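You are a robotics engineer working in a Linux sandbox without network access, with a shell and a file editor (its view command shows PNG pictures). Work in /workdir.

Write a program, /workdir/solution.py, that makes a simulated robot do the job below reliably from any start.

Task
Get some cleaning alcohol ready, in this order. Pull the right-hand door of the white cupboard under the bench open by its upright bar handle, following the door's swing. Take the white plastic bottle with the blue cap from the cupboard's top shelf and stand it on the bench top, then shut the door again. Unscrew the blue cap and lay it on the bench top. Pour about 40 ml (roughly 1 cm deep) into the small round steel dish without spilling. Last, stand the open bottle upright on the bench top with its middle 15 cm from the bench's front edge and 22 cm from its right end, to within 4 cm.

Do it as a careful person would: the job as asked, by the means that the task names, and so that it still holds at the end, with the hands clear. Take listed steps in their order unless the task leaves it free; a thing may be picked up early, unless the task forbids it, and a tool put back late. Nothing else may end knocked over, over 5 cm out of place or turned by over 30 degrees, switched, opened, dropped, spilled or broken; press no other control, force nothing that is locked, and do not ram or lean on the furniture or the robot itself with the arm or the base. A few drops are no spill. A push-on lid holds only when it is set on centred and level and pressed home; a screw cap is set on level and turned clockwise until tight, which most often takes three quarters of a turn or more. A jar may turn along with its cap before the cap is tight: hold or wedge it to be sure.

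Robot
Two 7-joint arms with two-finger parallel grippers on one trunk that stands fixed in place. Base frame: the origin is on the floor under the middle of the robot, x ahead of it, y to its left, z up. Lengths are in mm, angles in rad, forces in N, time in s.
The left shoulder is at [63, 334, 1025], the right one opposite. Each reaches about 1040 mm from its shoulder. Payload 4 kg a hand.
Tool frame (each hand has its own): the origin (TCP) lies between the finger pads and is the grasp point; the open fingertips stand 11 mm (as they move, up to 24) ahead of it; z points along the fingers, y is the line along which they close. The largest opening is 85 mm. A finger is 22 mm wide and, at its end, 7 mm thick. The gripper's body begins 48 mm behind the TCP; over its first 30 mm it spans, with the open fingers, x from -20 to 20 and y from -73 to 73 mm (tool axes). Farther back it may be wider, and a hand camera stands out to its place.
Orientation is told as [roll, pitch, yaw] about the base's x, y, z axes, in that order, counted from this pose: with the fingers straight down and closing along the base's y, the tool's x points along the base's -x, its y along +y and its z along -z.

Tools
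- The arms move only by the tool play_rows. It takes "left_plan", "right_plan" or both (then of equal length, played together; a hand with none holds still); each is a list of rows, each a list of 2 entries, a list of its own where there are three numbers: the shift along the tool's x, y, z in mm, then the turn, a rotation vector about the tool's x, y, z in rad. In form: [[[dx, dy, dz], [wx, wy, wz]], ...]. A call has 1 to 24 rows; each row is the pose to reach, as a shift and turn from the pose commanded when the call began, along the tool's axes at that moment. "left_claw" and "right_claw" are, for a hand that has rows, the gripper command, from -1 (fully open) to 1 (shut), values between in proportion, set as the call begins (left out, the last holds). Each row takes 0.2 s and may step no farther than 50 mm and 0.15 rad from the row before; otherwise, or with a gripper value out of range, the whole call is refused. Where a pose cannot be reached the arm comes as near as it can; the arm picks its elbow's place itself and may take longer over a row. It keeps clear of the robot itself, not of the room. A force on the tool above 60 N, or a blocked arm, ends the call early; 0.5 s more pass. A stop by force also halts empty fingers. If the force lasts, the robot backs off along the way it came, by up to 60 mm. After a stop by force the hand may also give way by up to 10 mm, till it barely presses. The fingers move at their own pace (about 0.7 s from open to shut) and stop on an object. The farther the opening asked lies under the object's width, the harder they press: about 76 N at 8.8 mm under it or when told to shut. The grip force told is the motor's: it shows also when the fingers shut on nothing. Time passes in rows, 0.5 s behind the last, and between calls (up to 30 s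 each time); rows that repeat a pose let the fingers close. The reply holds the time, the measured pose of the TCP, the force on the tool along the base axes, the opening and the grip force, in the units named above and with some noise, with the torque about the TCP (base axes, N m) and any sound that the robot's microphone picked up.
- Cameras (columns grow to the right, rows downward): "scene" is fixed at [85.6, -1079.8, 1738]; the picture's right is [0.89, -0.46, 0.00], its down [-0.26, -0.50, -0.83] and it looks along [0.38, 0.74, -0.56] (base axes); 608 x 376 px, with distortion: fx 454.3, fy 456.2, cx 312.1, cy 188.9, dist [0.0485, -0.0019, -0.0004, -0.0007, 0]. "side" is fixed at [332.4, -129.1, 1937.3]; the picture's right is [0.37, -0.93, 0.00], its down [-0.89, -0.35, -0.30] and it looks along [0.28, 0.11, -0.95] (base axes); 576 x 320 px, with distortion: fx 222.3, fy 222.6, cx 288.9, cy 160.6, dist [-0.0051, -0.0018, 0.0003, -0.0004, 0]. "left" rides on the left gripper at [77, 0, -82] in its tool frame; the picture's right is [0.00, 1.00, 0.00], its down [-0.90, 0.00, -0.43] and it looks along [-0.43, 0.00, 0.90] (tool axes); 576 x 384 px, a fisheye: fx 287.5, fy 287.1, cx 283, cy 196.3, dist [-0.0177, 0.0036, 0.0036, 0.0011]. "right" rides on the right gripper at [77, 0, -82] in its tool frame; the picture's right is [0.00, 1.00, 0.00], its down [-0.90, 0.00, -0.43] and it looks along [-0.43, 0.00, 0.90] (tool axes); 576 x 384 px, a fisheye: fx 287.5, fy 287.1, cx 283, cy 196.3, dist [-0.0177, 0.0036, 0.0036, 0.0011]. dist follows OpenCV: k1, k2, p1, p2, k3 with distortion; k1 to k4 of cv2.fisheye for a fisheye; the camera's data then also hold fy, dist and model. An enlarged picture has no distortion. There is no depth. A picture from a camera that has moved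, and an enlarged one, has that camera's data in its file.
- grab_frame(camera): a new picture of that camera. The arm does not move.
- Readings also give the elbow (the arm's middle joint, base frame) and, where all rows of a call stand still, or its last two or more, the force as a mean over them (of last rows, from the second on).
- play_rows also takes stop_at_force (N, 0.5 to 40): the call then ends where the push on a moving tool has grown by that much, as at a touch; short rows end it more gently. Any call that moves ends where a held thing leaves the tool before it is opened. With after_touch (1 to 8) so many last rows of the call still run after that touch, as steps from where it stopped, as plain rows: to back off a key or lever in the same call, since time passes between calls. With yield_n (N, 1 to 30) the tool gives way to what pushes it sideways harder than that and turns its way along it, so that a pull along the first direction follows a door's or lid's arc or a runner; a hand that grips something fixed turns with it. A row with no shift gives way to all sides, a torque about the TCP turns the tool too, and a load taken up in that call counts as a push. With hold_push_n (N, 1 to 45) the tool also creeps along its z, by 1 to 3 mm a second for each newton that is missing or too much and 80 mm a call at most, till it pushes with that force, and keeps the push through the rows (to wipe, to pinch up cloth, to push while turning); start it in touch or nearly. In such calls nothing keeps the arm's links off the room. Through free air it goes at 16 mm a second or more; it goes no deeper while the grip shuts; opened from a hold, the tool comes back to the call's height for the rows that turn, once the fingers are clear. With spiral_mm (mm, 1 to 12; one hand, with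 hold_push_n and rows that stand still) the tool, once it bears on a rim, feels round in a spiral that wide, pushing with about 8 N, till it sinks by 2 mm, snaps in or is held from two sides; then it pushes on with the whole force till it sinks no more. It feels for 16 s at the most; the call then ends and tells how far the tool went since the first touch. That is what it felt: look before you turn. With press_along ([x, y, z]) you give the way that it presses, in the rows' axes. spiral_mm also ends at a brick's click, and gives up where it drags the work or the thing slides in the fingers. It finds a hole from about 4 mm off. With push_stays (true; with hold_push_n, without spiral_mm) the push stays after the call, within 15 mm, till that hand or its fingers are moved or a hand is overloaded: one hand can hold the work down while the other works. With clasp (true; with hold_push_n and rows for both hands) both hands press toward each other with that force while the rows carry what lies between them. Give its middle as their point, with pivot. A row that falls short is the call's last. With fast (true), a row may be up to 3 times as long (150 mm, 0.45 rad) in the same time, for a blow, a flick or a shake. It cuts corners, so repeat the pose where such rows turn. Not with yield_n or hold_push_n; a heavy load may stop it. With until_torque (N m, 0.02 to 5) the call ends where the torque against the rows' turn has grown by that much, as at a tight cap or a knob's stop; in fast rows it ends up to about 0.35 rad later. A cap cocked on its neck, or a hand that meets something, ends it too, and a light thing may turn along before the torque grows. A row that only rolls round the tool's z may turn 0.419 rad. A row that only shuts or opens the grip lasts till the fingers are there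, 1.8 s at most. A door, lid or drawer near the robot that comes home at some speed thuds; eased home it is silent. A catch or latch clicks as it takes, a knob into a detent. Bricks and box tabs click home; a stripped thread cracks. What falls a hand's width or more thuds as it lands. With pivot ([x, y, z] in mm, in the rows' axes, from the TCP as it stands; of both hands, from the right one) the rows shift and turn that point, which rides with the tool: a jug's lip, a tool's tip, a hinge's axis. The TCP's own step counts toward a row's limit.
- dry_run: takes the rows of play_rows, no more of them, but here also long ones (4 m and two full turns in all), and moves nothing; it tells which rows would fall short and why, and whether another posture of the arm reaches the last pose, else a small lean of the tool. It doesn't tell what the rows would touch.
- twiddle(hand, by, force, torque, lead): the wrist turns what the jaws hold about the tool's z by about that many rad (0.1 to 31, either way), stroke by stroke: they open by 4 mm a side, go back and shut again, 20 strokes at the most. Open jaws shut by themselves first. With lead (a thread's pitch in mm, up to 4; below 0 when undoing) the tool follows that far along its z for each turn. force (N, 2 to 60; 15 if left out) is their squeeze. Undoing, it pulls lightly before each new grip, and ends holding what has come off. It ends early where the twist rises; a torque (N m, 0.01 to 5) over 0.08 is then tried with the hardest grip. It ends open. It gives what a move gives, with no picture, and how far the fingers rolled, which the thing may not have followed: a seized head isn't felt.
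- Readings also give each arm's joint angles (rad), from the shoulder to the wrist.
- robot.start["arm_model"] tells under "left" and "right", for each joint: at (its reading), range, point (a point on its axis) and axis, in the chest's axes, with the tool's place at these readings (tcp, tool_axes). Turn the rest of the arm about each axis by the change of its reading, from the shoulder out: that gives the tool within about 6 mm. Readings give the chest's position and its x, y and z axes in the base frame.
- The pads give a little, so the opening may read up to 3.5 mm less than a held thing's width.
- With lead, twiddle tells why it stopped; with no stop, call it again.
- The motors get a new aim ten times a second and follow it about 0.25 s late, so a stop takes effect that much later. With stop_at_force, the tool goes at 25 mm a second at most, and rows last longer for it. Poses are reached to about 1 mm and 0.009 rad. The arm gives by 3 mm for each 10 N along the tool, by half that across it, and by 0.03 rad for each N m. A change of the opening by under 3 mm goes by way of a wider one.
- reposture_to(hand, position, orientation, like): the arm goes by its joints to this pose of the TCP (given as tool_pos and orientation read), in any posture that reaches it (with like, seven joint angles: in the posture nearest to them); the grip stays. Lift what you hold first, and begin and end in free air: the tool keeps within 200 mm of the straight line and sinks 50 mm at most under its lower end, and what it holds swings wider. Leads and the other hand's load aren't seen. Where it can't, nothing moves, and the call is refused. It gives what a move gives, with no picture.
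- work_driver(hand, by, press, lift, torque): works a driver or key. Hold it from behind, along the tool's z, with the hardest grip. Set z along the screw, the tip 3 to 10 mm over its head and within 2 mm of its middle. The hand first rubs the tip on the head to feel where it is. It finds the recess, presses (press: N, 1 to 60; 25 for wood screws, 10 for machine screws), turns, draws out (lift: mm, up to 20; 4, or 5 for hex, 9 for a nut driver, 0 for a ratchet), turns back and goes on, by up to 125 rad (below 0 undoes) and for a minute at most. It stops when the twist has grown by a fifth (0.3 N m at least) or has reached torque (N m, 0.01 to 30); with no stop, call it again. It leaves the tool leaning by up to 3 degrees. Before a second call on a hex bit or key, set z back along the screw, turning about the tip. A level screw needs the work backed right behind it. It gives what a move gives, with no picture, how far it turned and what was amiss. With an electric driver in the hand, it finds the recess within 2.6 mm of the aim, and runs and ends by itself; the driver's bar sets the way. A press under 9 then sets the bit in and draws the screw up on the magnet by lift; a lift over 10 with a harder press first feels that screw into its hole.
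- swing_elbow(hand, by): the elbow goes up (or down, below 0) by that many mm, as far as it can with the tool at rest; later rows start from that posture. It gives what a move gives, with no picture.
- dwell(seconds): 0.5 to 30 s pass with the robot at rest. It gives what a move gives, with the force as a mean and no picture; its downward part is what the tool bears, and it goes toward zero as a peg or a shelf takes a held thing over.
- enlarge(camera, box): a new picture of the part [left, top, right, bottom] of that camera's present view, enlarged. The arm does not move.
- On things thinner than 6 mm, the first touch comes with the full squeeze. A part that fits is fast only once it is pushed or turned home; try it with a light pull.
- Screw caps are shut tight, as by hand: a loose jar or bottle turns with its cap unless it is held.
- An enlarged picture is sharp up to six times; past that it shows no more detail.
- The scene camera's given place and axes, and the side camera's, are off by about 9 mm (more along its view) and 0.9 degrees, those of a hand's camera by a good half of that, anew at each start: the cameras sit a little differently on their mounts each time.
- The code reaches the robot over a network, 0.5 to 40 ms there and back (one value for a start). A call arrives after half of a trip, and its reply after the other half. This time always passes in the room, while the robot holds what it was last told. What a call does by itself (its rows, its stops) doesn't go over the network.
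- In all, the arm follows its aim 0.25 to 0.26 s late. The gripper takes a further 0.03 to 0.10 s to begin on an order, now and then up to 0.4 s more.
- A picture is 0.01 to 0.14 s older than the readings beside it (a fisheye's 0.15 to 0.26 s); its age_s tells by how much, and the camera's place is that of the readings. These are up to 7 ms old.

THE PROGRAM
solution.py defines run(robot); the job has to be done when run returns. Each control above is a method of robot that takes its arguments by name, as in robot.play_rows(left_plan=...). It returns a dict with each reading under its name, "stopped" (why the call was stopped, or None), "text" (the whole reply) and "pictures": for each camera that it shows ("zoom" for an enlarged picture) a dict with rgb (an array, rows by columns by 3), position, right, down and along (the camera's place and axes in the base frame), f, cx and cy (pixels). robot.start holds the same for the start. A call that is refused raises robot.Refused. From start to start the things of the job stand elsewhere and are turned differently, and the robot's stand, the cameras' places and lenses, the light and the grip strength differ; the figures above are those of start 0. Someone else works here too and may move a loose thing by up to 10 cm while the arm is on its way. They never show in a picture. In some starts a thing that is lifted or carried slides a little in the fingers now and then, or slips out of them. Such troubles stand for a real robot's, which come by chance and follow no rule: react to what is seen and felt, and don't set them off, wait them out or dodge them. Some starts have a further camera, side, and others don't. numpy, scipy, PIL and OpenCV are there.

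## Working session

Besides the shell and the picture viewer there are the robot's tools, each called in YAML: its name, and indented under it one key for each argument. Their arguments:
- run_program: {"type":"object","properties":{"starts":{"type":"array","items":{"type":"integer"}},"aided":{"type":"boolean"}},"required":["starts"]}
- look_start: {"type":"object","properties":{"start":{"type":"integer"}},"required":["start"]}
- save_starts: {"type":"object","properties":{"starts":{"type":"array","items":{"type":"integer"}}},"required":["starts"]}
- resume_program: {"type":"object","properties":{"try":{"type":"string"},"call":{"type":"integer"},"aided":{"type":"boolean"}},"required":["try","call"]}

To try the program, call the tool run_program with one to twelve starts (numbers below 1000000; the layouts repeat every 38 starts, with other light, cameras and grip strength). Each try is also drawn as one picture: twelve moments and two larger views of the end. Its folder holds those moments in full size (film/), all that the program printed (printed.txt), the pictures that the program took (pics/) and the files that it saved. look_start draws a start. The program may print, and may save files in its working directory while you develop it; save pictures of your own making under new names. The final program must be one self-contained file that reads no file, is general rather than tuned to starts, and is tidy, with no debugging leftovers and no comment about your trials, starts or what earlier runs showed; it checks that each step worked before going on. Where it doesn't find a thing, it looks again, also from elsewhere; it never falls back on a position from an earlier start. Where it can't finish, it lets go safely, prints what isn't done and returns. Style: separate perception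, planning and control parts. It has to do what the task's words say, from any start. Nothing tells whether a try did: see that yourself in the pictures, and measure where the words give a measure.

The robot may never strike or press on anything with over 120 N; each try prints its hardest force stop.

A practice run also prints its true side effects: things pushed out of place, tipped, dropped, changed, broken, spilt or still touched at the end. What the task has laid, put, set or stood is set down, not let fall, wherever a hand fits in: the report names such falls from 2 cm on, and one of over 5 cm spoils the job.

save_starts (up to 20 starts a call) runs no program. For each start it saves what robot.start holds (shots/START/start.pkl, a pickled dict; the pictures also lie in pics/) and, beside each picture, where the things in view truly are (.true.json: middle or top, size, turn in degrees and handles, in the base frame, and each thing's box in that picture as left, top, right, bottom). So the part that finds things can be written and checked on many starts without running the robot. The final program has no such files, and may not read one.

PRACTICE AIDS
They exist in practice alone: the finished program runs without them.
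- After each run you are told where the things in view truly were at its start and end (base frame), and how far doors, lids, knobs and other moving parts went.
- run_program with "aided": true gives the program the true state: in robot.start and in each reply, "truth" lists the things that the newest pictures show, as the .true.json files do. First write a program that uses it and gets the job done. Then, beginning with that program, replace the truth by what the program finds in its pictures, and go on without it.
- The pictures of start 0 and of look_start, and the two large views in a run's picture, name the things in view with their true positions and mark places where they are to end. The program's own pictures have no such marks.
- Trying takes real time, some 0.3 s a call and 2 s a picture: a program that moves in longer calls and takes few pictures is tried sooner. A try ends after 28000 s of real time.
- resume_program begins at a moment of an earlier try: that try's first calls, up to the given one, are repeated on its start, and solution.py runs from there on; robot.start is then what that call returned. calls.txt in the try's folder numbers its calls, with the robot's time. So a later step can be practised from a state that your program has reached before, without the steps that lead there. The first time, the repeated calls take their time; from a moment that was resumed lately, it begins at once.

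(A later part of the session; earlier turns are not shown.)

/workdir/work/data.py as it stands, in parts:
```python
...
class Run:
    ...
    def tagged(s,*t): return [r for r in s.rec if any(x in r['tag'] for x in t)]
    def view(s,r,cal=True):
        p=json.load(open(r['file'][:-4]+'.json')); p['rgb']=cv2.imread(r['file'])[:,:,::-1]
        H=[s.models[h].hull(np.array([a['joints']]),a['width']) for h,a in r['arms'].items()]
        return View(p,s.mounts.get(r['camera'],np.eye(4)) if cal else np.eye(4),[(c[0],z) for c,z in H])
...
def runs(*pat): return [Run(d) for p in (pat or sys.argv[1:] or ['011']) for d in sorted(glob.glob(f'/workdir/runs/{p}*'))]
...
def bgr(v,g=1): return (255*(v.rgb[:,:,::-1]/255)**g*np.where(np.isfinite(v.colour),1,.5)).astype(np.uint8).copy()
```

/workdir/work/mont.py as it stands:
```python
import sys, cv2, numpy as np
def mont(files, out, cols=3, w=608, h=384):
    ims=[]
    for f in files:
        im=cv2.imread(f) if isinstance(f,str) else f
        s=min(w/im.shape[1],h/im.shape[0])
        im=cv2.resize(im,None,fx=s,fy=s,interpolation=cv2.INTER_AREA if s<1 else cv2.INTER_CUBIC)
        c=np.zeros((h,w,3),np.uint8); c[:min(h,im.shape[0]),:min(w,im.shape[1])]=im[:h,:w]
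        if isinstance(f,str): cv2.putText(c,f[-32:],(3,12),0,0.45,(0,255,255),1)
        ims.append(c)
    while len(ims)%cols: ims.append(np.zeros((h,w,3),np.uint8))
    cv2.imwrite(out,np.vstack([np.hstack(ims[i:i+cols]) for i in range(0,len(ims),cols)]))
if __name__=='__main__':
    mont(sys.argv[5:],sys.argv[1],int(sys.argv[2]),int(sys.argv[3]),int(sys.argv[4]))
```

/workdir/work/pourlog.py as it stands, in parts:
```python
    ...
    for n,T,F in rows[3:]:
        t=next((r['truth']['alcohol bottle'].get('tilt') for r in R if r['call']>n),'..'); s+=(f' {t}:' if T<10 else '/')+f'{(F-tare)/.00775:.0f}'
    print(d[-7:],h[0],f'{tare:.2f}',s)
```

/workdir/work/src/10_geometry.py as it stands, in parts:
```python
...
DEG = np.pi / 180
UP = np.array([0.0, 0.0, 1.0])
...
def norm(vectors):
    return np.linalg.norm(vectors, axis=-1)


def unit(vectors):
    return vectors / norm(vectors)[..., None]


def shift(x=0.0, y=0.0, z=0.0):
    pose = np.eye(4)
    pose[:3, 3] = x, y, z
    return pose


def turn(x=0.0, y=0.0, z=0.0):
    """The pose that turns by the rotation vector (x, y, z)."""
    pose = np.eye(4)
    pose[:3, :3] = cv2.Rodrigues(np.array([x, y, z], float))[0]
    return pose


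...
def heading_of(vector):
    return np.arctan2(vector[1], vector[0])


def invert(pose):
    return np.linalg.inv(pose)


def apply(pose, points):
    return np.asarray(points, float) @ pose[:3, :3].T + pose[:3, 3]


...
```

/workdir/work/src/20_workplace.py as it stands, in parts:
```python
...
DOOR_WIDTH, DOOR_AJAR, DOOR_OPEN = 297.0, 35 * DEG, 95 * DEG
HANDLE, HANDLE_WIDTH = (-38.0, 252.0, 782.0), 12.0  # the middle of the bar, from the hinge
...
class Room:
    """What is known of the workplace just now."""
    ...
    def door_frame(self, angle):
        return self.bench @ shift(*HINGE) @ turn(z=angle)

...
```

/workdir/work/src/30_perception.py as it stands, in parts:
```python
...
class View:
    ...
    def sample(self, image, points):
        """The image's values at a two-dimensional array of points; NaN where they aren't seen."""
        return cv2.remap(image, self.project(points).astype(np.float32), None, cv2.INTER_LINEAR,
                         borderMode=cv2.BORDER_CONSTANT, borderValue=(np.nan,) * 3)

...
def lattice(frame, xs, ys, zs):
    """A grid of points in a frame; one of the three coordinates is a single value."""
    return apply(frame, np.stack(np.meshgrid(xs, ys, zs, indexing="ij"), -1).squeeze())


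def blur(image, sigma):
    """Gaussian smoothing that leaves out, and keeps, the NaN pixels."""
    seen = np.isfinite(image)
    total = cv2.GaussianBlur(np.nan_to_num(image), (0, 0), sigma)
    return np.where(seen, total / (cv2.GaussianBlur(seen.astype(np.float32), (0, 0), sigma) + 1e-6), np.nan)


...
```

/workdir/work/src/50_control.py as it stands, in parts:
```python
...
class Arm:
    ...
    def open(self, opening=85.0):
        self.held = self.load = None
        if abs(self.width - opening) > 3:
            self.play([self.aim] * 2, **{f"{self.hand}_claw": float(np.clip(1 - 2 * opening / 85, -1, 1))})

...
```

View /workdir/work/m.png

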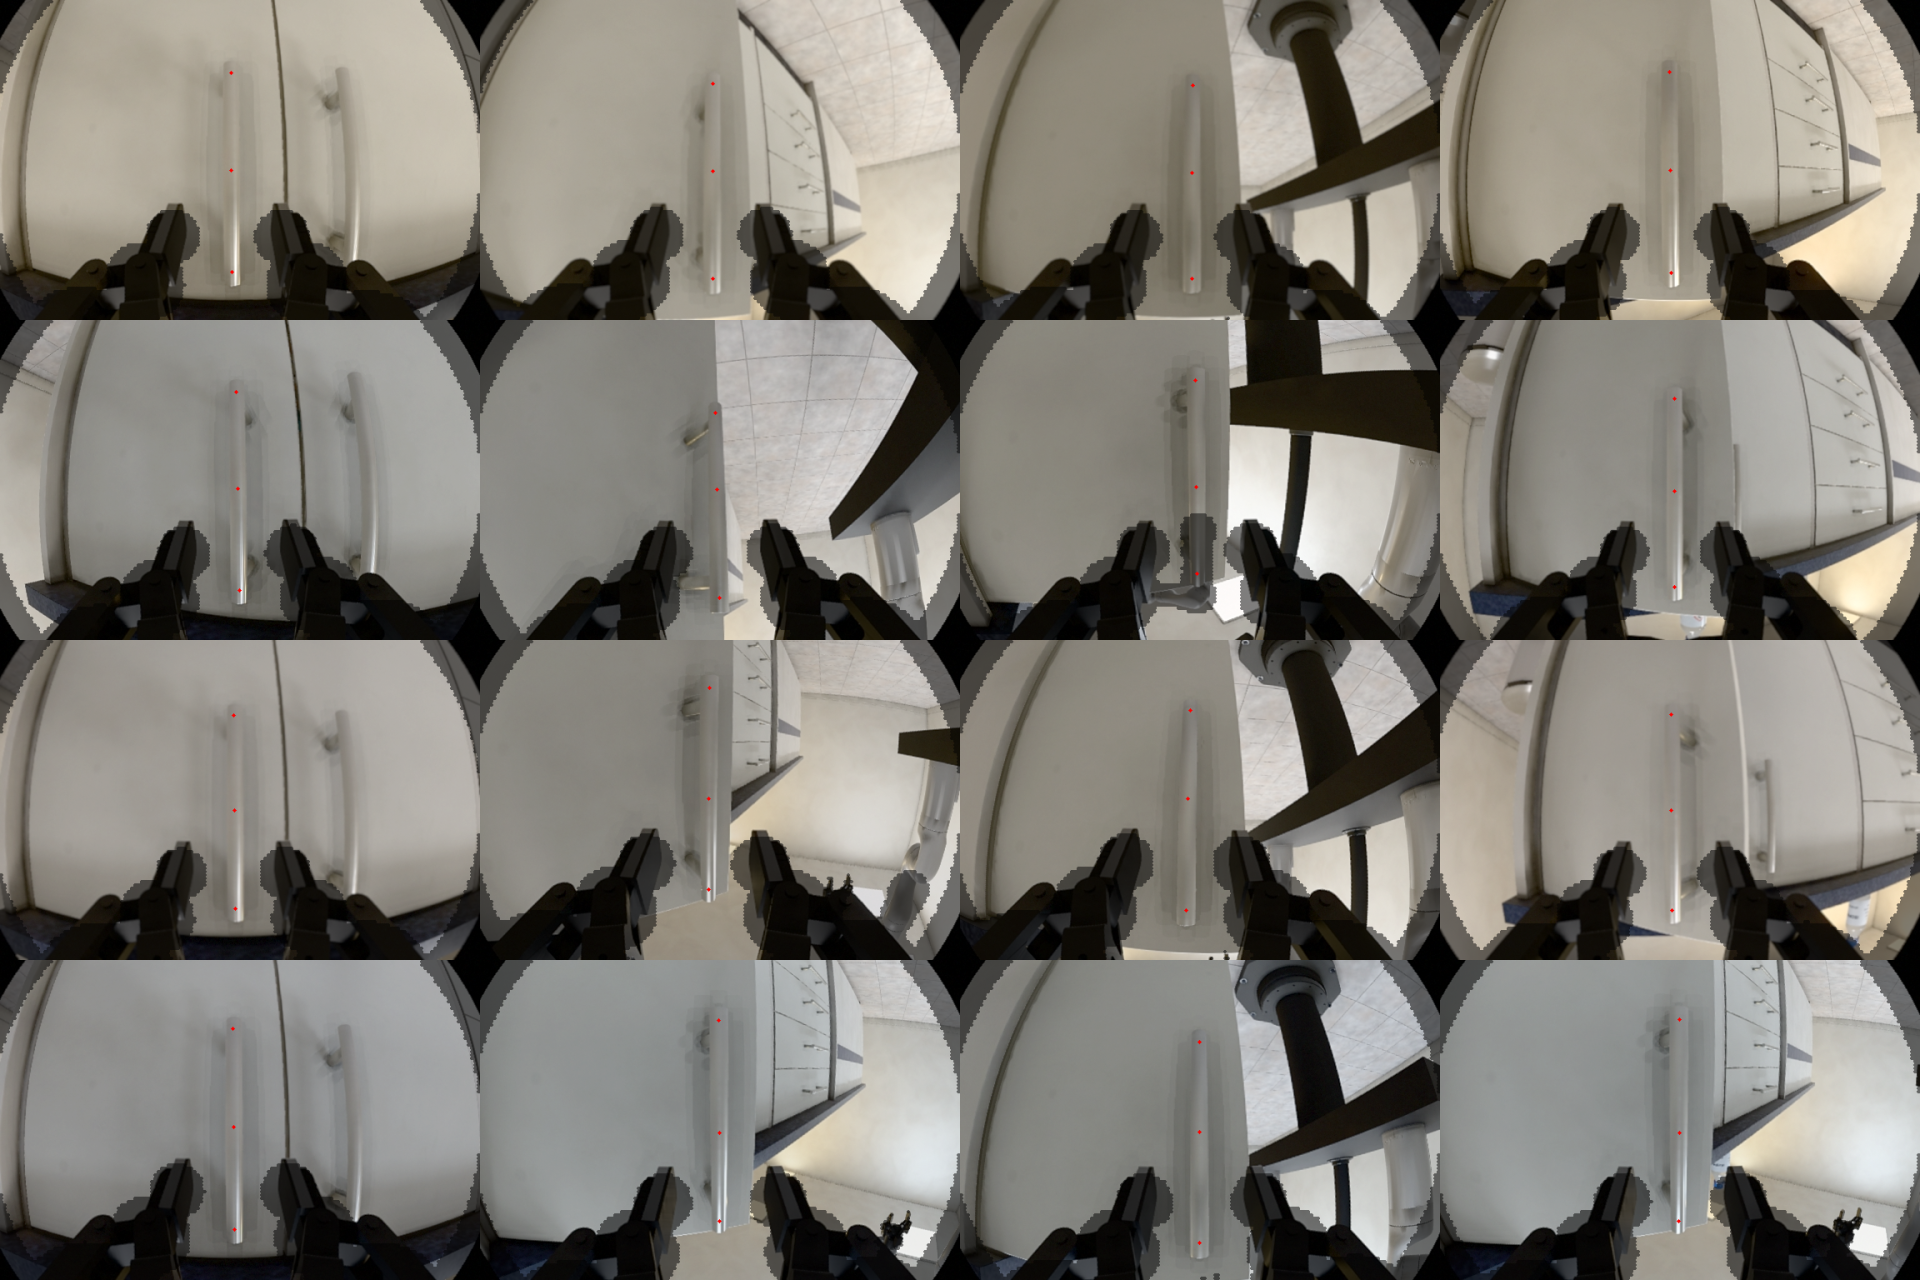

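```bash
cd /workdir && cat > /tmp/t6.py <<'EOF'
exec(open('/workdir/work/data.py').read())
import pickle
def profile(view, door, g0=0.01,sg=1.2,mode=0):
    middle = apply(door, HANDLE)
    facing = shift(*middle) @ turn(z=heading_of(middle - view.position))
    across = np.arange(-24, 24.1, 0.5)
    strip = view.sample(view.grey, lattice(facing, 0, across, np.arange(-75, 75))).reshape(len(across), -1, 15).mean(2)
    slopes = np.tanh(np.nan_to_num(ndimage.gaussian_filter1d(strip, sg, axis=0, order=1)) / g0)
    if mode==0: rising, falling = slopes.mean(1), -slopes.mean(1)
    elif mode==1: rising=falling=np.abs(slopes).mean(1)
    else: rising, falling = np.maximum(slopes,-.6*slopes).mean(1), np.maximum(-slopes,.6*slopes).mean(1)
    rising,falling=ndimage.maximum_filter1d(rising,3),ndimage.maximum_filter1d(falling,3)
    score=np.minimum(rising[:-24],falling[24:])
    return across[12:-12],score
D=[]
for R in runs():
    room=Room(); room.bench=R.B
    for r in R.tagged('carry_handle'):
        D.append((R.view(r),room.door_frame(r['truth']['right bench cupboard door']['now']*DEG),r['file']))
print(len(D))
for mode in (0,1,2):
  for g0 in (.005,.015,.04):
    res=[]
    for v,F,f in D:
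        a,s=profile(v,F,g0,1.2,mode); res.append((a[s.argmax()],s.max(),s[np.abs(a)>4].max(),s[np.abs(a)<=3].max()))
    res=np.array(res); bad=np.abs(res[:,0])>3
    print(mode,g0,'bad',bad.sum(),res[bad][:,[0,1,3]].round(2).tolist(),'true pct',np.percentile(res[:,3],[0,5,25,50]).round(2).tolist(),'false pct',np.percentile(res[:,2],[50,90,100]).round(2).tolist(),'sd',res[~bad,0].std().round(2))
EOF
python3 /tmp/t6.py
```

```text
96
0 0.005 bad 20 [[3.5, 0.57, 0.56], [-4.5, 0.49, 0.39], [7.5, 0.82, 0.09], [-5.0, 0.3, 0.22], [7.0, 0.68, 0.42], [-4.5, 0.52, 0.46], [7.0, 0.81, 0.55], [-3.5, 0.59, 0.51], [-17.5, 0.12, -0.02], [-13.5, 0.61, 0.56], [7.5, 0.64, 0.37], [-3.5, 0.53, 0.53], [3.5, 0.86, 0.79], [-14.0, 0.41, 0.39], [7.0, 0.47, 0.44], [-5.0, 0.49, 0.46], [-3.5, 0.53, 0.5], [7.0, 0.93, 0.8], [-14.5, 0.35, 0.23], [17.5, -0.05, -0.06]] true pct [-0.06, 0.22, 0.5, 0.67] false pct [0.22, 0.59, 0.93] sd 1.51
0 0.015 bad 12 [[7.0, 0.54, 0.09], [7.0, 0.45, 0.34], [-4.5, 0.28, 0.2], [8.0, 0.59, 0.27], [9.0, 0.55, 0.43], [-18.0, 0.05, -0.07], [7.0, 0.6, 0.45], [7.5, 0.37, 0.17], [3.5, 0.65, 0.63], [3.5, 0.63, 0.56], [8.5, 0.18, 0.15], [-14.5, 0.14, 0.09]] true pct [-0.07, 0.11, 0.33, 0.48] false pct [0.11, 0.33, 0.67] sd 1.52
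0 0.04 bad 13 [[7.0, 0.27, 0.04], [7.0, 0.21, 0.16], [-9.5, 0.13, 0.08], [8.0, 0.25, 0.11], [7.0, 0.5, 0.19], [-18.0, 0.02, -0.03], [7.0, 0.6, 0.25], [8.0, 0.17, 0.06], [3.5, 0.34, 0.29], [3.5, 0.3, 0.26], [9.0, 0.11, 0.06], [-10.0, 0.16, 0.13], [-14.0, 0.05, 0.03]] true pct [-0.03, 0.04, 0.17, 0.26] false pct [0.05, 0.16, 0.6] sd 1.36
1 0.005 bad 36 [[-4.0, 0.92, 0.92], [-10.5, 0.92, 0.92], [-12.0, 0.99, 0.99], [-4.0, 0.83, 0.83], [3.5, 0.88, 0.85], [-12.0, 0.6, 0.6], [-9.0, 0.87, 0.85], [-12.0, 0.99, 0.99], [-12.0, 0.98, 0.98], [7.5, 0.82, 0.77], [-3.5, 0.79, 0.79], [10.5, 1.0, 0.95], [7.0, 0.72, 0.67], [-11.0, 0.97, 0.97], [12.0, 0.94, 0.89], [7.0, 0.99, 0.8], [4.0, 0.83, 0.8], [7.0, 0.94, 0.85], [-15.0, 0.78, 0.67], [8.5, 0.97, 0.85], [11.5, 1.0, 0.87], [-11.0, 0.96, 0.7], [11.0, 1.0, 0.93], [-3.5, 0.89, 0.89], [-11.0, 1.0, 0.7], [-3.5, 0.84, 0.84], [7.5, 0.94, 0.82], [-10.0, 0.94, 0.94], [-11.0, 0.97, 0.97], [3.5, 0.91, 0.88], [11.5, 0.5, 0.5], [-12.5, 0.94, 0.7], [10.5, 0.99, 0.94], [-12.5, 0.93, 0.85], [5.5, 0.78, 0.76], [9.5, 1.0, 0.95]] true pct [0.5, 0.7, 0.85, 0.93] false pct [0.82, 0.98, 1.0] sd 1.16
1 0.015 bad 43 [[-12.0, 0.6, 0.6], [-12.0, 0.85, 0.85], [10.5, 0.68, 0.61], [-12.0, 0.6, 0.57], [11.0, 0.69, 0.48], [11.5, 0.53, 0.46], [9.0, 0.86, 0.85], [-11.5, 0.85, 0.85], [11.5, 0.74, 0.43], [11.0, 0.52, 0.5], [10.5, 0.92, 0.83], [5.5, 0.7, 0.65], [11.0, 0.69, 0.67], [10.0, 0.54, 0.4], [11.0, 0.68, 0.66], [-11.0, 0.77, 0.77], [10.5, 0.72, 0.63], [12.0, 0.68, 0.64], [6.5, 0.75, 0.5], [7.5, 0.7, 0.54], [12.0, 0.68, 0.58], [11.5, 0.58, 0.53], [7.0, 0.84, 0.59], [12.0, 0.6, 0.58], [11.0, 0.76, 0.59], [11.5, 0.87, 0.63], [6.5, 0.7, 0.64], [-11.5, 0.71, 0.7], [11.0, 0.86, 0.71], [11.5, 0.73, 0.59], [-10.5, 0.94, 0.7], [10.5, 0.7, 0.49], [7.5, 0.64, 0.55], [3.5, 0.65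, 0.63], [-10.0, 0.73, 0.73], [-11.0, 0.77, 0.77], [10.5, 0.71, 0.58], [11.5, 0.5, 0.49], [-12.0, 0.81, 0.7], [10.5, 0.92, 0.74], [-12.5, 0.67, 0.64], [9.0, 0.56, 0.38], [9.0, 0.88, 0.82]] true pct [0.38, 0.49, 0.63, 0.7] false pct [0.61, 0.82, 0.94] sd 0.98
1 0.04 bad 40 [[11.0, 0.34, 0.3], [-12.0, 0.39, 0.39], [-11.5, 0.41, 0.41], [-12.5, 0.32, 0.32], [-12.0, 0.51, 0.43], [11.0, 0.37, 0.31], [11.5, 0.35, 0.2], [9.0, 0.66, 0.51], [12.0, 0.46, 0.19], [10.0, 0.5, 0.4], [5.5, 0.48, 0.38], [10.0, 0.28, 0.21], [11.0, 0.36, 0.34], [11.5, 0.42, 0.39], [11.5, 0.44, 0.4], [10.5, 0.42, 0.3], [12.0, 0.34, 0.28], [6.5, 0.4, 0.24], [6.5, 0.38, 0.32], [12.0, 0.38, 0.28], [10.0, 0.64, 0.34], [11.5, 0.43, 0.42], [11.5, 0.48, 0.39], [11.0, 0.45, 0.3], [10.5, 0.48, 0.4], [6.0, 0.57, 0.39], [11.0, 0.52, 0.4], [11.5, 0.42, 0.36], [7.0, 0.6, 0.48], [10.5, 0.41, 0.32], [7.5, 0.35, 0.27], [3.5, 0.34, 0.31], [12.0, 0.38, 0.37], [-11.0, 0.44, 0.44], [10.5, 0.4, 0.36], [11.0, 0.39, 0.37], [10.5, 0.63, 0.46], [9.0, 0.31, 0.16], [10.5, 0.43, 0.43], [9.0, 0.51, 0.5]] true pct [0.16, 0.26, 0.36, 0.41] false pct [0.38, 0.51, 0.66] sd 0.87
2 0.005 bad 6 [[-4.5, 0.68, 0.67], [7.5, 0.82, 0.53], [7.0, 0.81, 0.7], [3.5, 0.86, 0.84], [7.0, 0.93, 0.88], [5.0, 0.56, 0.53]] true pct [0.5, 0.6, 0.7, 0.8] false pct [0.58, 0.66, 0.93] sd 1.37
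2 0.015 bad 11 [[7.0, 0.54, 0.29], [8.0, 0.64, 0.47], [9.0, 0.68, 0.57], [8.0, 0.59, 0.47], [11.5, 0.52, 0.5], [6.5, 0.66, 0.56], [-11.0, 0.48, 0.47], [7.0, 0.6, 0.59], [7.5, 0.56, 0.54], [3.5, 0.65, 0.63], [8.5, 0.35, 0.28]] true pct [0.28, 0.45, 0.52, 0.63] false pct [0.41, 0.57, 0.68] sd 1.05
2 0.04 bad 13 [[11.5, 0.21, 0.2], [8.5, 0.58, 0.5], [12.0, 0.27, 0.13], [6.0, 0.4, 0.29], [7.0, 0.4, 0.21], [7.5, 0.37, 0.29], [9.5, 0.6, 0.33], [11.0, 0.29, 0.24], [6.0, 0.57, 0.35], [7.0, 0.6, 0.39], [7.5, 0.35, 0.27], [3.5, 0.34, 0.29], [9.0, 0.19, 0.13]] true pct [0.13, 0.23, 0.3, 0.35] false pct [0.23, 0.36, 0.6] sd 0.99
```

```bash
cd /workdir && cat > /tmp/t6.py <<'EOF'
exec(open('/workdir/work/data.py').read())
def profile(view, door, g0,g1,w):
    sideways = unit(np.cross(UP, apply(door, HANDLE) - view.position))
    offsets = np.arange(-18, 18.1, 0.5)

    def slopes(place, aside, scale):
        line = apply(door, [(*place[:2], HANDLE[2] + z) for z in range(-75, 75)])
        strip = view.sample(view.grey, line + (offsets + aside)[:, None, None] * sideways)
        profiles = strip.reshape(len(offsets), -1, 15).mean(2)
        return np.tanh(np.nan_to_num(ndimage.gaussian_filter1d(profiles, 1.2, axis=0, order=1)) / scale)
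    ev=[]
    for side in (-1,1):
        s=-side*slopes(HANDLE,side*HANDLE_WIDTH/2,g0); ev.append(np.maximum(s,-w*s).mean(1))
    e=np.sort(np.abs(slopes((0,DOOR_WIDTH),0,g1)),1)[:,-5:].mean(1)
    ev=[ndimage.maximum_filter1d(x,3) for x in ev]+[ndimage.maximum_filter1d(e,7)]
    return offsets,ndimage.gaussian_filter1d(np.prod(ev,0),1),ev
D=[]
for R in runs():
    room=Room(); room.bench=R.B
    for r in R.tagged('carry_handle'):
        D.append((R.view(r),room.door_frame(r['truth']['right bench cupboard door']['now']*DEG),r['file']))
for g0,g1,w in product((.005,.01),(.01,.03,.06),(.6,.8)):
    res=[]
    for v,F,f in D:
        a,s,ev=profile(v,F,g0,g1,w); res.append((a[s.argmax()],s.max(),s[np.abs(a)>5].max(),s[np.abs(a)<=3].max()))
    res=np.array(res); bad=np.abs(res[:,0])>3
    print(g0,g1,w,'bad',bad.sum(),res[bad][:4,[0,1,3]].round(2).tolist(),'true pct',np.percentile(res[:,3],[0,5,25,50]).round(2).tolist(),'false pct',np.percentile(res[:,2],[50,90,100]).round(2).tolist(),'sd',res[~bad,0].std().round(2))
EOF
python3 /tmp/t6.py
```

```text
0.005 0.01 0.6 bad 6 [[5.0, 0.53, 0.5], [6.0, 0.52, 0.52], [-5.0, 0.44, 0.42], [7.5, 0.71, 0.67]] true pct [0.25, 0.45, 0.61, 0.74] false pct [0.32, 0.53, 0.73] sd 1.05
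0.005 0.01 0.8 bad 3 [[-6.0, 0.58, 0.52], [8.5, 0.75, 0.71], [-3.5, 0.61, 0.61]] true pct [0.25, 0.59, 0.68, 0.78] false pct [0.41, 0.62, 0.75] sd 0.91
0.005 0.03 0.6 bad 2 [[5.0, 0.53, 0.49], [7.5, 0.71, 0.63]] true pct [0.25, 0.39, 0.59, 0.7] false pct [0.24, 0.42, 0.71] sd 1.06
0.005 0.03 0.8 bad 1 [[8.5, 0.75, 0.67]] true pct [0.25, 0.55, 0.67, 0.77] false pct [0.32, 0.55, 0.75] sd 0.96
0.005 0.06 0.6 bad 3 [[5.0, 0.51, 0.46], [7.0, 0.63, 0.52], [7.5, 0.71, 0.47]] true pct [0.25, 0.36, 0.52, 0.66] false pct [0.18, 0.4, 0.71] sd 1.0
0.005 0.06 0.8 bad 2 [[7.0, 0.63, 0.56], [8.5, 0.75, 0.5]] true pct [0.25, 0.45, 0.6, 0.7] false pct [0.26, 0.54, 0.75] sd 0.97
0.01 0.01 0.6 bad 2 [[-11.0, 0.32, 0.29], [8.0, 0.48, 0.44]] true pct [0.25, 0.35, 0.46, 0.61] false pct [0.21, 0.39, 0.56] sd 0.97
0.01 0.01 0.8 bad 2 [[7.5, 0.49, 0.45], [9.0, 0.55, 0.47]] true pct [0.25, 0.45, 0.54, 0.67] false pct [0.3, 0.47, 0.61] sd 0.88
0.01 0.03 0.6 bad 1 [[8.0, 0.48, 0.41]] true pct [0.25, 0.33, 0.45, 0.61] false pct [0.17, 0.32, 0.5] sd 0.99
0.01 0.03 0.8 bad 1 [[9.0, 0.55, 0.44]] true pct [0.25, 0.42, 0.52, 0.67] false pct [0.23, 0.41, 0.59] sd 0.92
0.01 0.06 0.6 bad 3 [[7.0, 0.46, 0.43], [8.0, 0.48, 0.31], [7.5, 0.35, 0.35]] true pct [0.24, 0.27, 0.42, 0.55] false pct [0.12, 0.27, 0.5] sd 1.0
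0.01 0.06 0.8 bad 2 [[7.0, 0.46, 0.45], [9.0, 0.54, 0.33]] true pct [0.25, 0.33, 0.47, 0.6] false pct [0.17, 0.36, 0.59] sd 0.94
```

```bash
cd /workdir && python3 - <<'EOF'
s=open('work/src/30_perception.py').read().rstrip('\n')+'''


def find_handle(view, door):
    """How far the bar lies from its place on that door frame, by its two edges and the door's; or None."""
    sideways = unit(np.cross(UP, apply(door, HANDLE) - view.position))
    offsets = np.arange(-18, 18.1, 0.5)

    def slopes(place, aside):
        line = apply(door, [(*place[:2], HANDLE[2] + z) for z in range(-75, 75)])
        strip = view.sample(view.grey, line + (offsets + aside)[:, None, None] * sideways)
        profiles = strip.reshape(len(offsets), -1, 15).mean(2)
        return np.nan_to_num(ndimage.gaussian_filter1d(profiles, 1.2, axis=0, order=1))

    door_edge = np.sort(np.tanh(np.abs(slopes((0, DOOR_WIDTH), 0)) / 0.03))[:, -5:].mean(1)
    score = ndimage.maximum_filter1d(door_edge, 7)
    for side in (-1, 1):
        edge = np.tanh(-side * slopes(HANDLE, side * HANDLE_WIDTH / 2) / 0.007)
        score *= ndimage.maximum_filter1d(np.maximum(edge, -0.8 * edge).mean(1), 3)
    best = np.argmax(ndimage.gaussian_filter1d(score, 1) / (1 + (offsets / 12) ** 2))
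    return offsets[best] * sideways if score[best] > 0.15 else None


'''
open('work/src/30_perception.py','w').write(s)
EOF
cat > /tmp/t6.py <<'EOF'
exec(open('/workdir/work/data.py').read())
res=[];ims=[]
for R in runs():
    room=Room(); room.bench=R.B
    for r in R.tagged('carry_handle'):
        o=find_handle(R.view(r),room.door_frame(r['truth']['right bench cupboard door']['now']*DEG)); res.append(99 if o is None else norm(o))
print(np.sort(res)[-10:])
for R in runs()[:5]:
    T=R.tagged('see_bottle'); print(R.name,len(T))
    for r in [T[0],T[1],T[2],T[3],T[-2],T[-1]]: ims.append(bgr(R.view(r),.7))
mont(ims,'/workdir/work/m.png',6,330,220)
EOF
python3 /tmp/t6.py
```

```text
[1.5 1.5 1.5 1.5 2.  2.  2.  2.  2.  2.5]
011_start39 7
011_start40 6
011_start41 7
011_start42 6
011_start44 10
```

View /workdir/work/m.png

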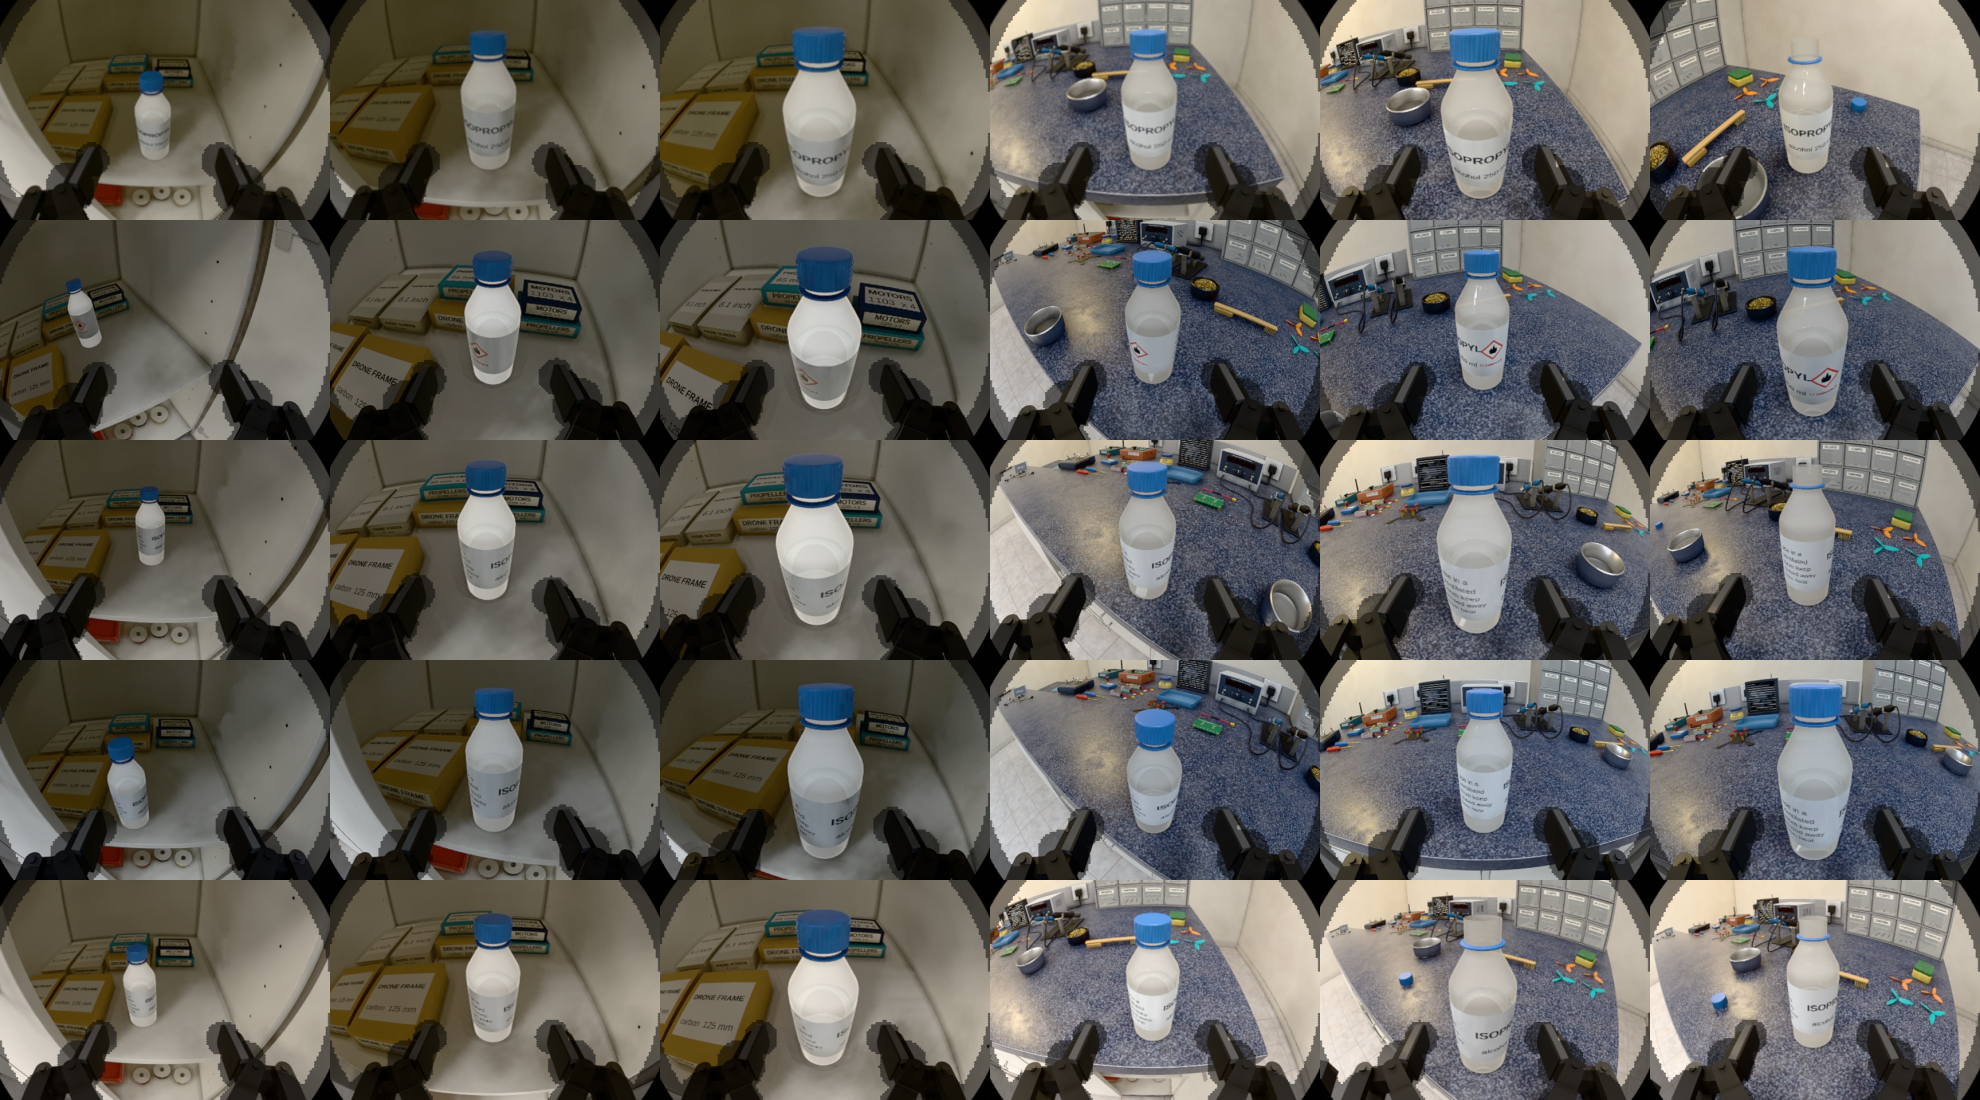

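```bash
cd /workdir && cat > /tmp/t6.py <<'EOF'
exec(open('/workdir/work/data.py').read())
ims=[]
for R in [runs()[i] for i in (1,4,7,9)]:
    T=R.tagged('watch_load'); print(R.name,len(T),[r['tag'][0][:5] for r in T]); os.system(f'grep SLID {R.dir}/summary.txt')
    for r in [T[0],T[2],T[5],T[6],T[7],T[9],T[-4],T[-1]]: ims.append(bgr(R.view(r),.8)[:,120:456])
mont(ims,'/workdir/work/m.png',8,245,280)
EOF
python3 /tmp/t6.py
```

```text
011_start40 21 ['bottl', 'fetch', 'set_b', 'bottl', 'unscr', 'persi', 'persi', 'pour', 'pour', 'pour', 'pour', 'pour', 'pour', 'pour', 'pour', 'pour', 'pour', 'pour', 'pour', 'pour', 'pour']
011_start44 23 ['bottl', 'fetch', 'set_b', 'bottl', 'unscr', 'persi', 'persi', 'set_b', 'bottl', 'pour', 'pour', 'pour', 'pour', 'pour', 'pour', 'pour', 'pour', 'pour', 'pour', 'pour', 'pour', 'place', 'place']
011_start48 22 ['bottl', 'fetch', 'set_b', 'bottl', 'unscr', 'persi', 'persi', 'pour', 'pour', 'pour', 'pour', 'pour', 'pour', 'pour', 'pour', 'pour', 'pour', 'pour', 'pour', 'pour', 'place', 'place']
011_start64 24 ['bottl', 'fetch', 'set_b', 'bottl', 'unscr', 'set_b', 'bottl', 'unscr', 'persi', 'persi', 'pour', 'pour', 'pour', 'pour', 'pour', 'pour', 'pour', 'pour', 'pour', 'pour', 'pour', 'pour', 'place', 'place']
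```

View /workdir/work/m.png

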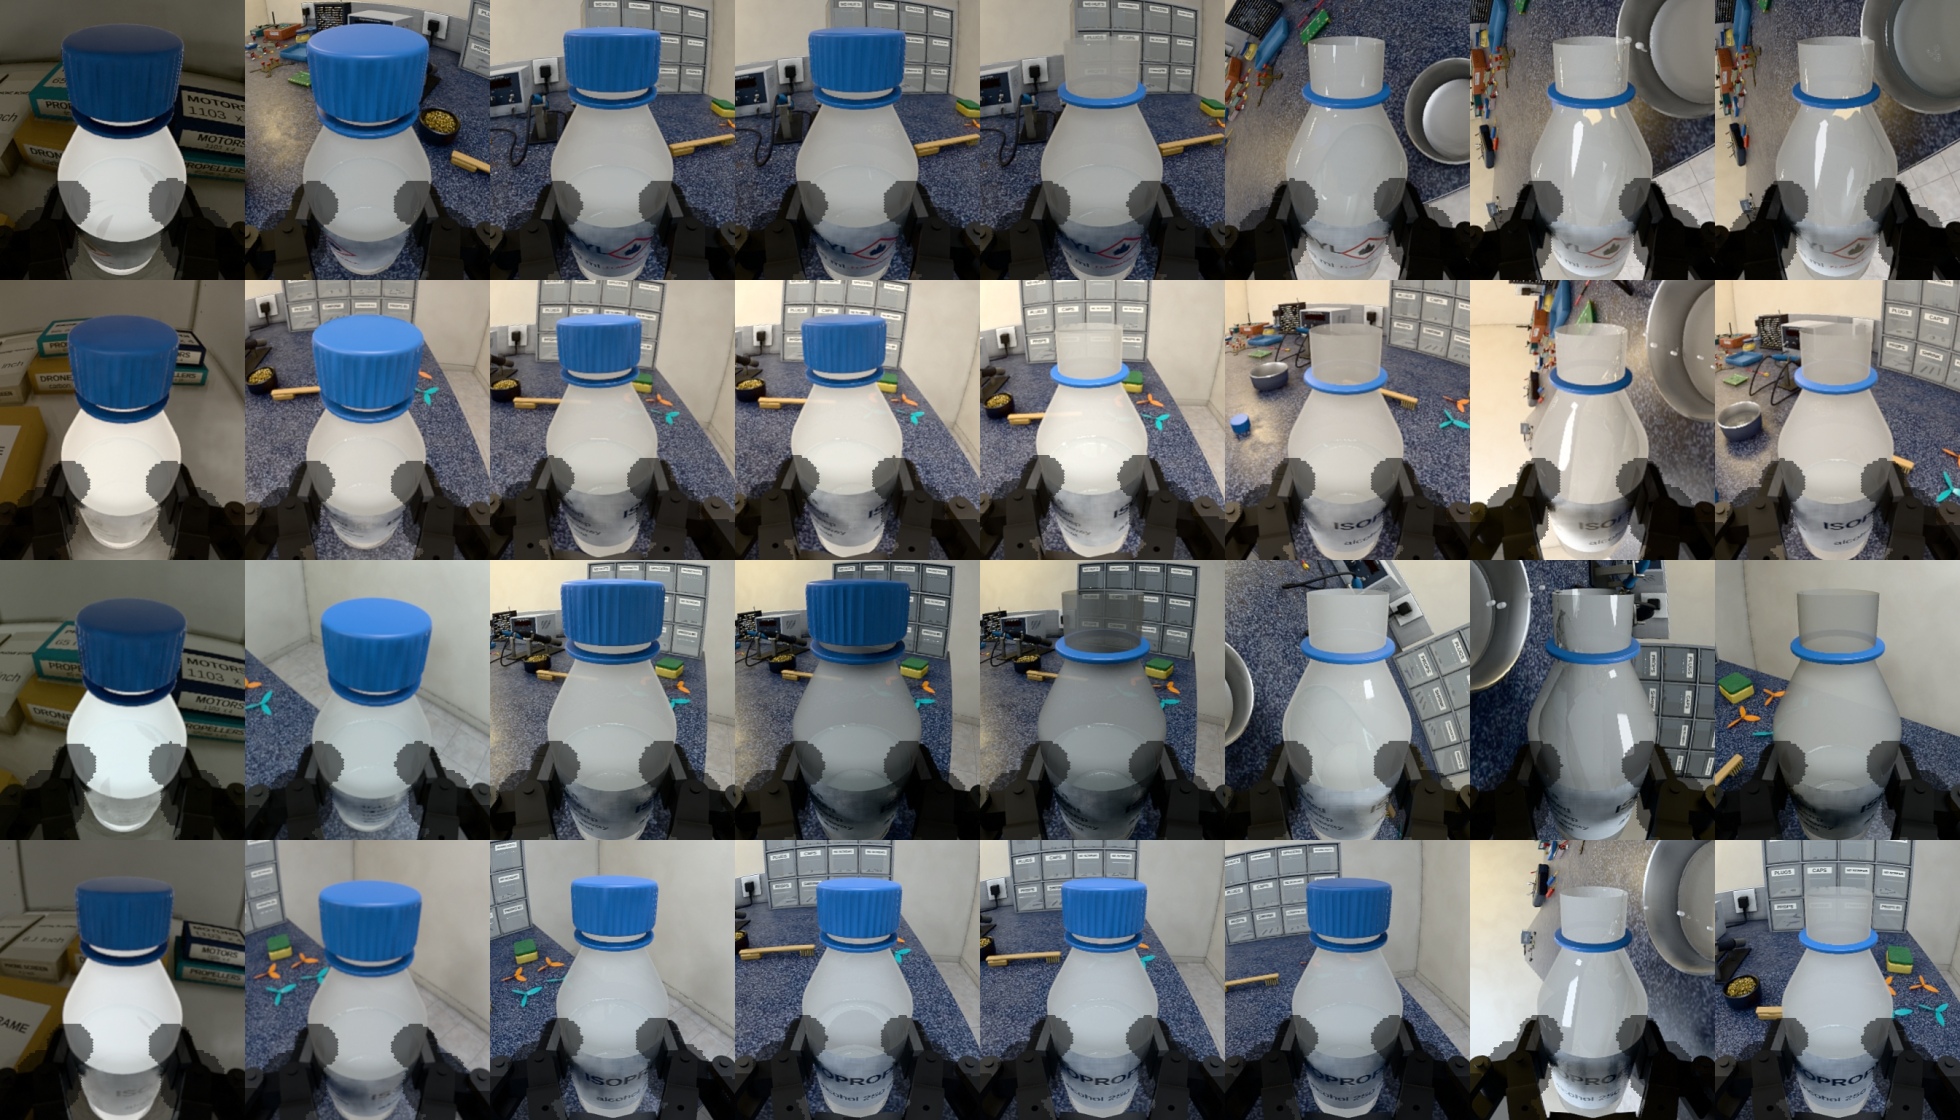

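```bash
cd /workdir && cat > /tmp/t6.py <<'EOF'
exec(open('/workdir/work/data.py').read())
acc={True:[],False:[]}; C=[]; ims=[]
def blueness(v):
    c=blur(v.colour,.6); w=np.nanmean(c[v.grey>=np.nanpercentile(v.grey,75)],axis=0); r,g,b=np.moveaxis(c-w,2,0); return b-r,b-g
for R in runs():
    for k,r in enumerate(R.tagged('see_bottle')):
        v=R.view(r); c=np.array(r['truth']['alcohol bottle']['centre']); foot=c-74*UP; F=shift(*foot)@turn(z=heading_of(v.position-foot)); cam=apply(invert(F),v.position)
        br,bg=blueness(v)
        if r['capped']:
            P=lattice(F,13,np.arange(-8,9,2.),np.arange(139,150,2.))
        else: P=lattice(F,13.5,np.arange(-2,3,1.),np.array([131.4,131.6]))
        C.append((c[2]<900,r['capped'],np.nanmean(v.sample(br,P)),np.nanmean(v.sample(bg,P)),np.nanpercentile(br,90),np.nanpercentile(bg,90)))
        if c[2]>900 and cam[0]>135 and cam[2]<185: acc[r['capped']].append(v.sample(v.rgb,lattice(F,0,np.arange(-36,36,.2),np.arange(165,-35,-.2))).swapaxes(0,1)); print(r['capped'],cam,end=' ')
        if k in(0,5) and len(ims)<12: ims.append(cv2.cvtColor((255*np.nan_to_num(np.clip((br-.55)/.4,0,1)*np.clip((bg-.15)/.15,0,1))).astype(np.uint8),cv2.COLOR_GRAY2BGR))
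C=np.array(C); np.set_printoptions(precision=2)
for s,cp in((1,1),(0,1),(0,0)): print(); print(s,cp,np.percentile(C[(C[:,0]==s)&(C[:,1]==cp),2:],[0,10,50,100],axis=0).T)
A=np.hstack([acc[True][0],acc[True][3],acc[False][0],acc[False][2]])[:,:,::-1].astype(np.uint8).copy()
for z in range(0,161,10): cv2.line(A,(0,(165-z)*5),(A.shape[1],(165-z)*5),(0,0,255),1); cv2.putText(A,str(z),(0,(165-z)*5),0,.5,(0,255,255))
for k in range(4):
    for y in(-26,-15,15,26): cv2.line(A,(k*360+180+y*5,0),(k*360+180+y*5,999),(0,255,0),1)
cv2.imwrite('/workdir/work/m.png',A); mont(ims,'/workdir/work/m2.png',4,330,220)
EOF
python3 /tmp/t6.py
```

```text
True [137.9   0.  168.9] False [136.9   0.  171.2] True [140.1   0.  168.4] True [137.5   0.  161.2] False [137.6   0.  161. ] True [148.6   0.  172.1] False [150.8   0.  171.7] False [143.4   0.  173.1] False [144.4   0.  172.4] True [143.5  -0.  174.1] True [145.9   0.  166.8] False [143.3   0.  167.2] True [146.4  -0.  168.4] False [144.9   0.  168.1] True [137.1   0.  166. ] False [135.9   0.  166.1] True [150.    0.  168.1] False [149.3  -0.  167. ] True [139.2  -0.  179.5] True [148.6   0.  173.3] True [147.5  -0.  173.4] True [148.6   0.  172.7] False [148.    0.  174.1] True [145.6  -0.  175.1] False [143.6   0.  176.7] True [144.6   0.  167.5] False [144.3   0.  167.8] 
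1 1 [[1.49 1.52 1.65 1.84]
 [0.59 0.59 0.62 0.67]
 [0.01 0.02 0.04 0.12]
 [0.01 0.01 0.03 0.07]]

0 1 [[1.53 1.61 1.76 1.99]
 [0.61 0.61 0.64 0.67]
 [0.36 0.37 0.48 0.59]
 [0.28 0.28 0.33 0.38]]

0 0 [[0.45 0.96 1.1  1.43]
 [0.32 0.51 0.54 0.61]
 [0.34 0.36 0.4  0.56]
 [0.26 0.27 0.3  0.35]]
```

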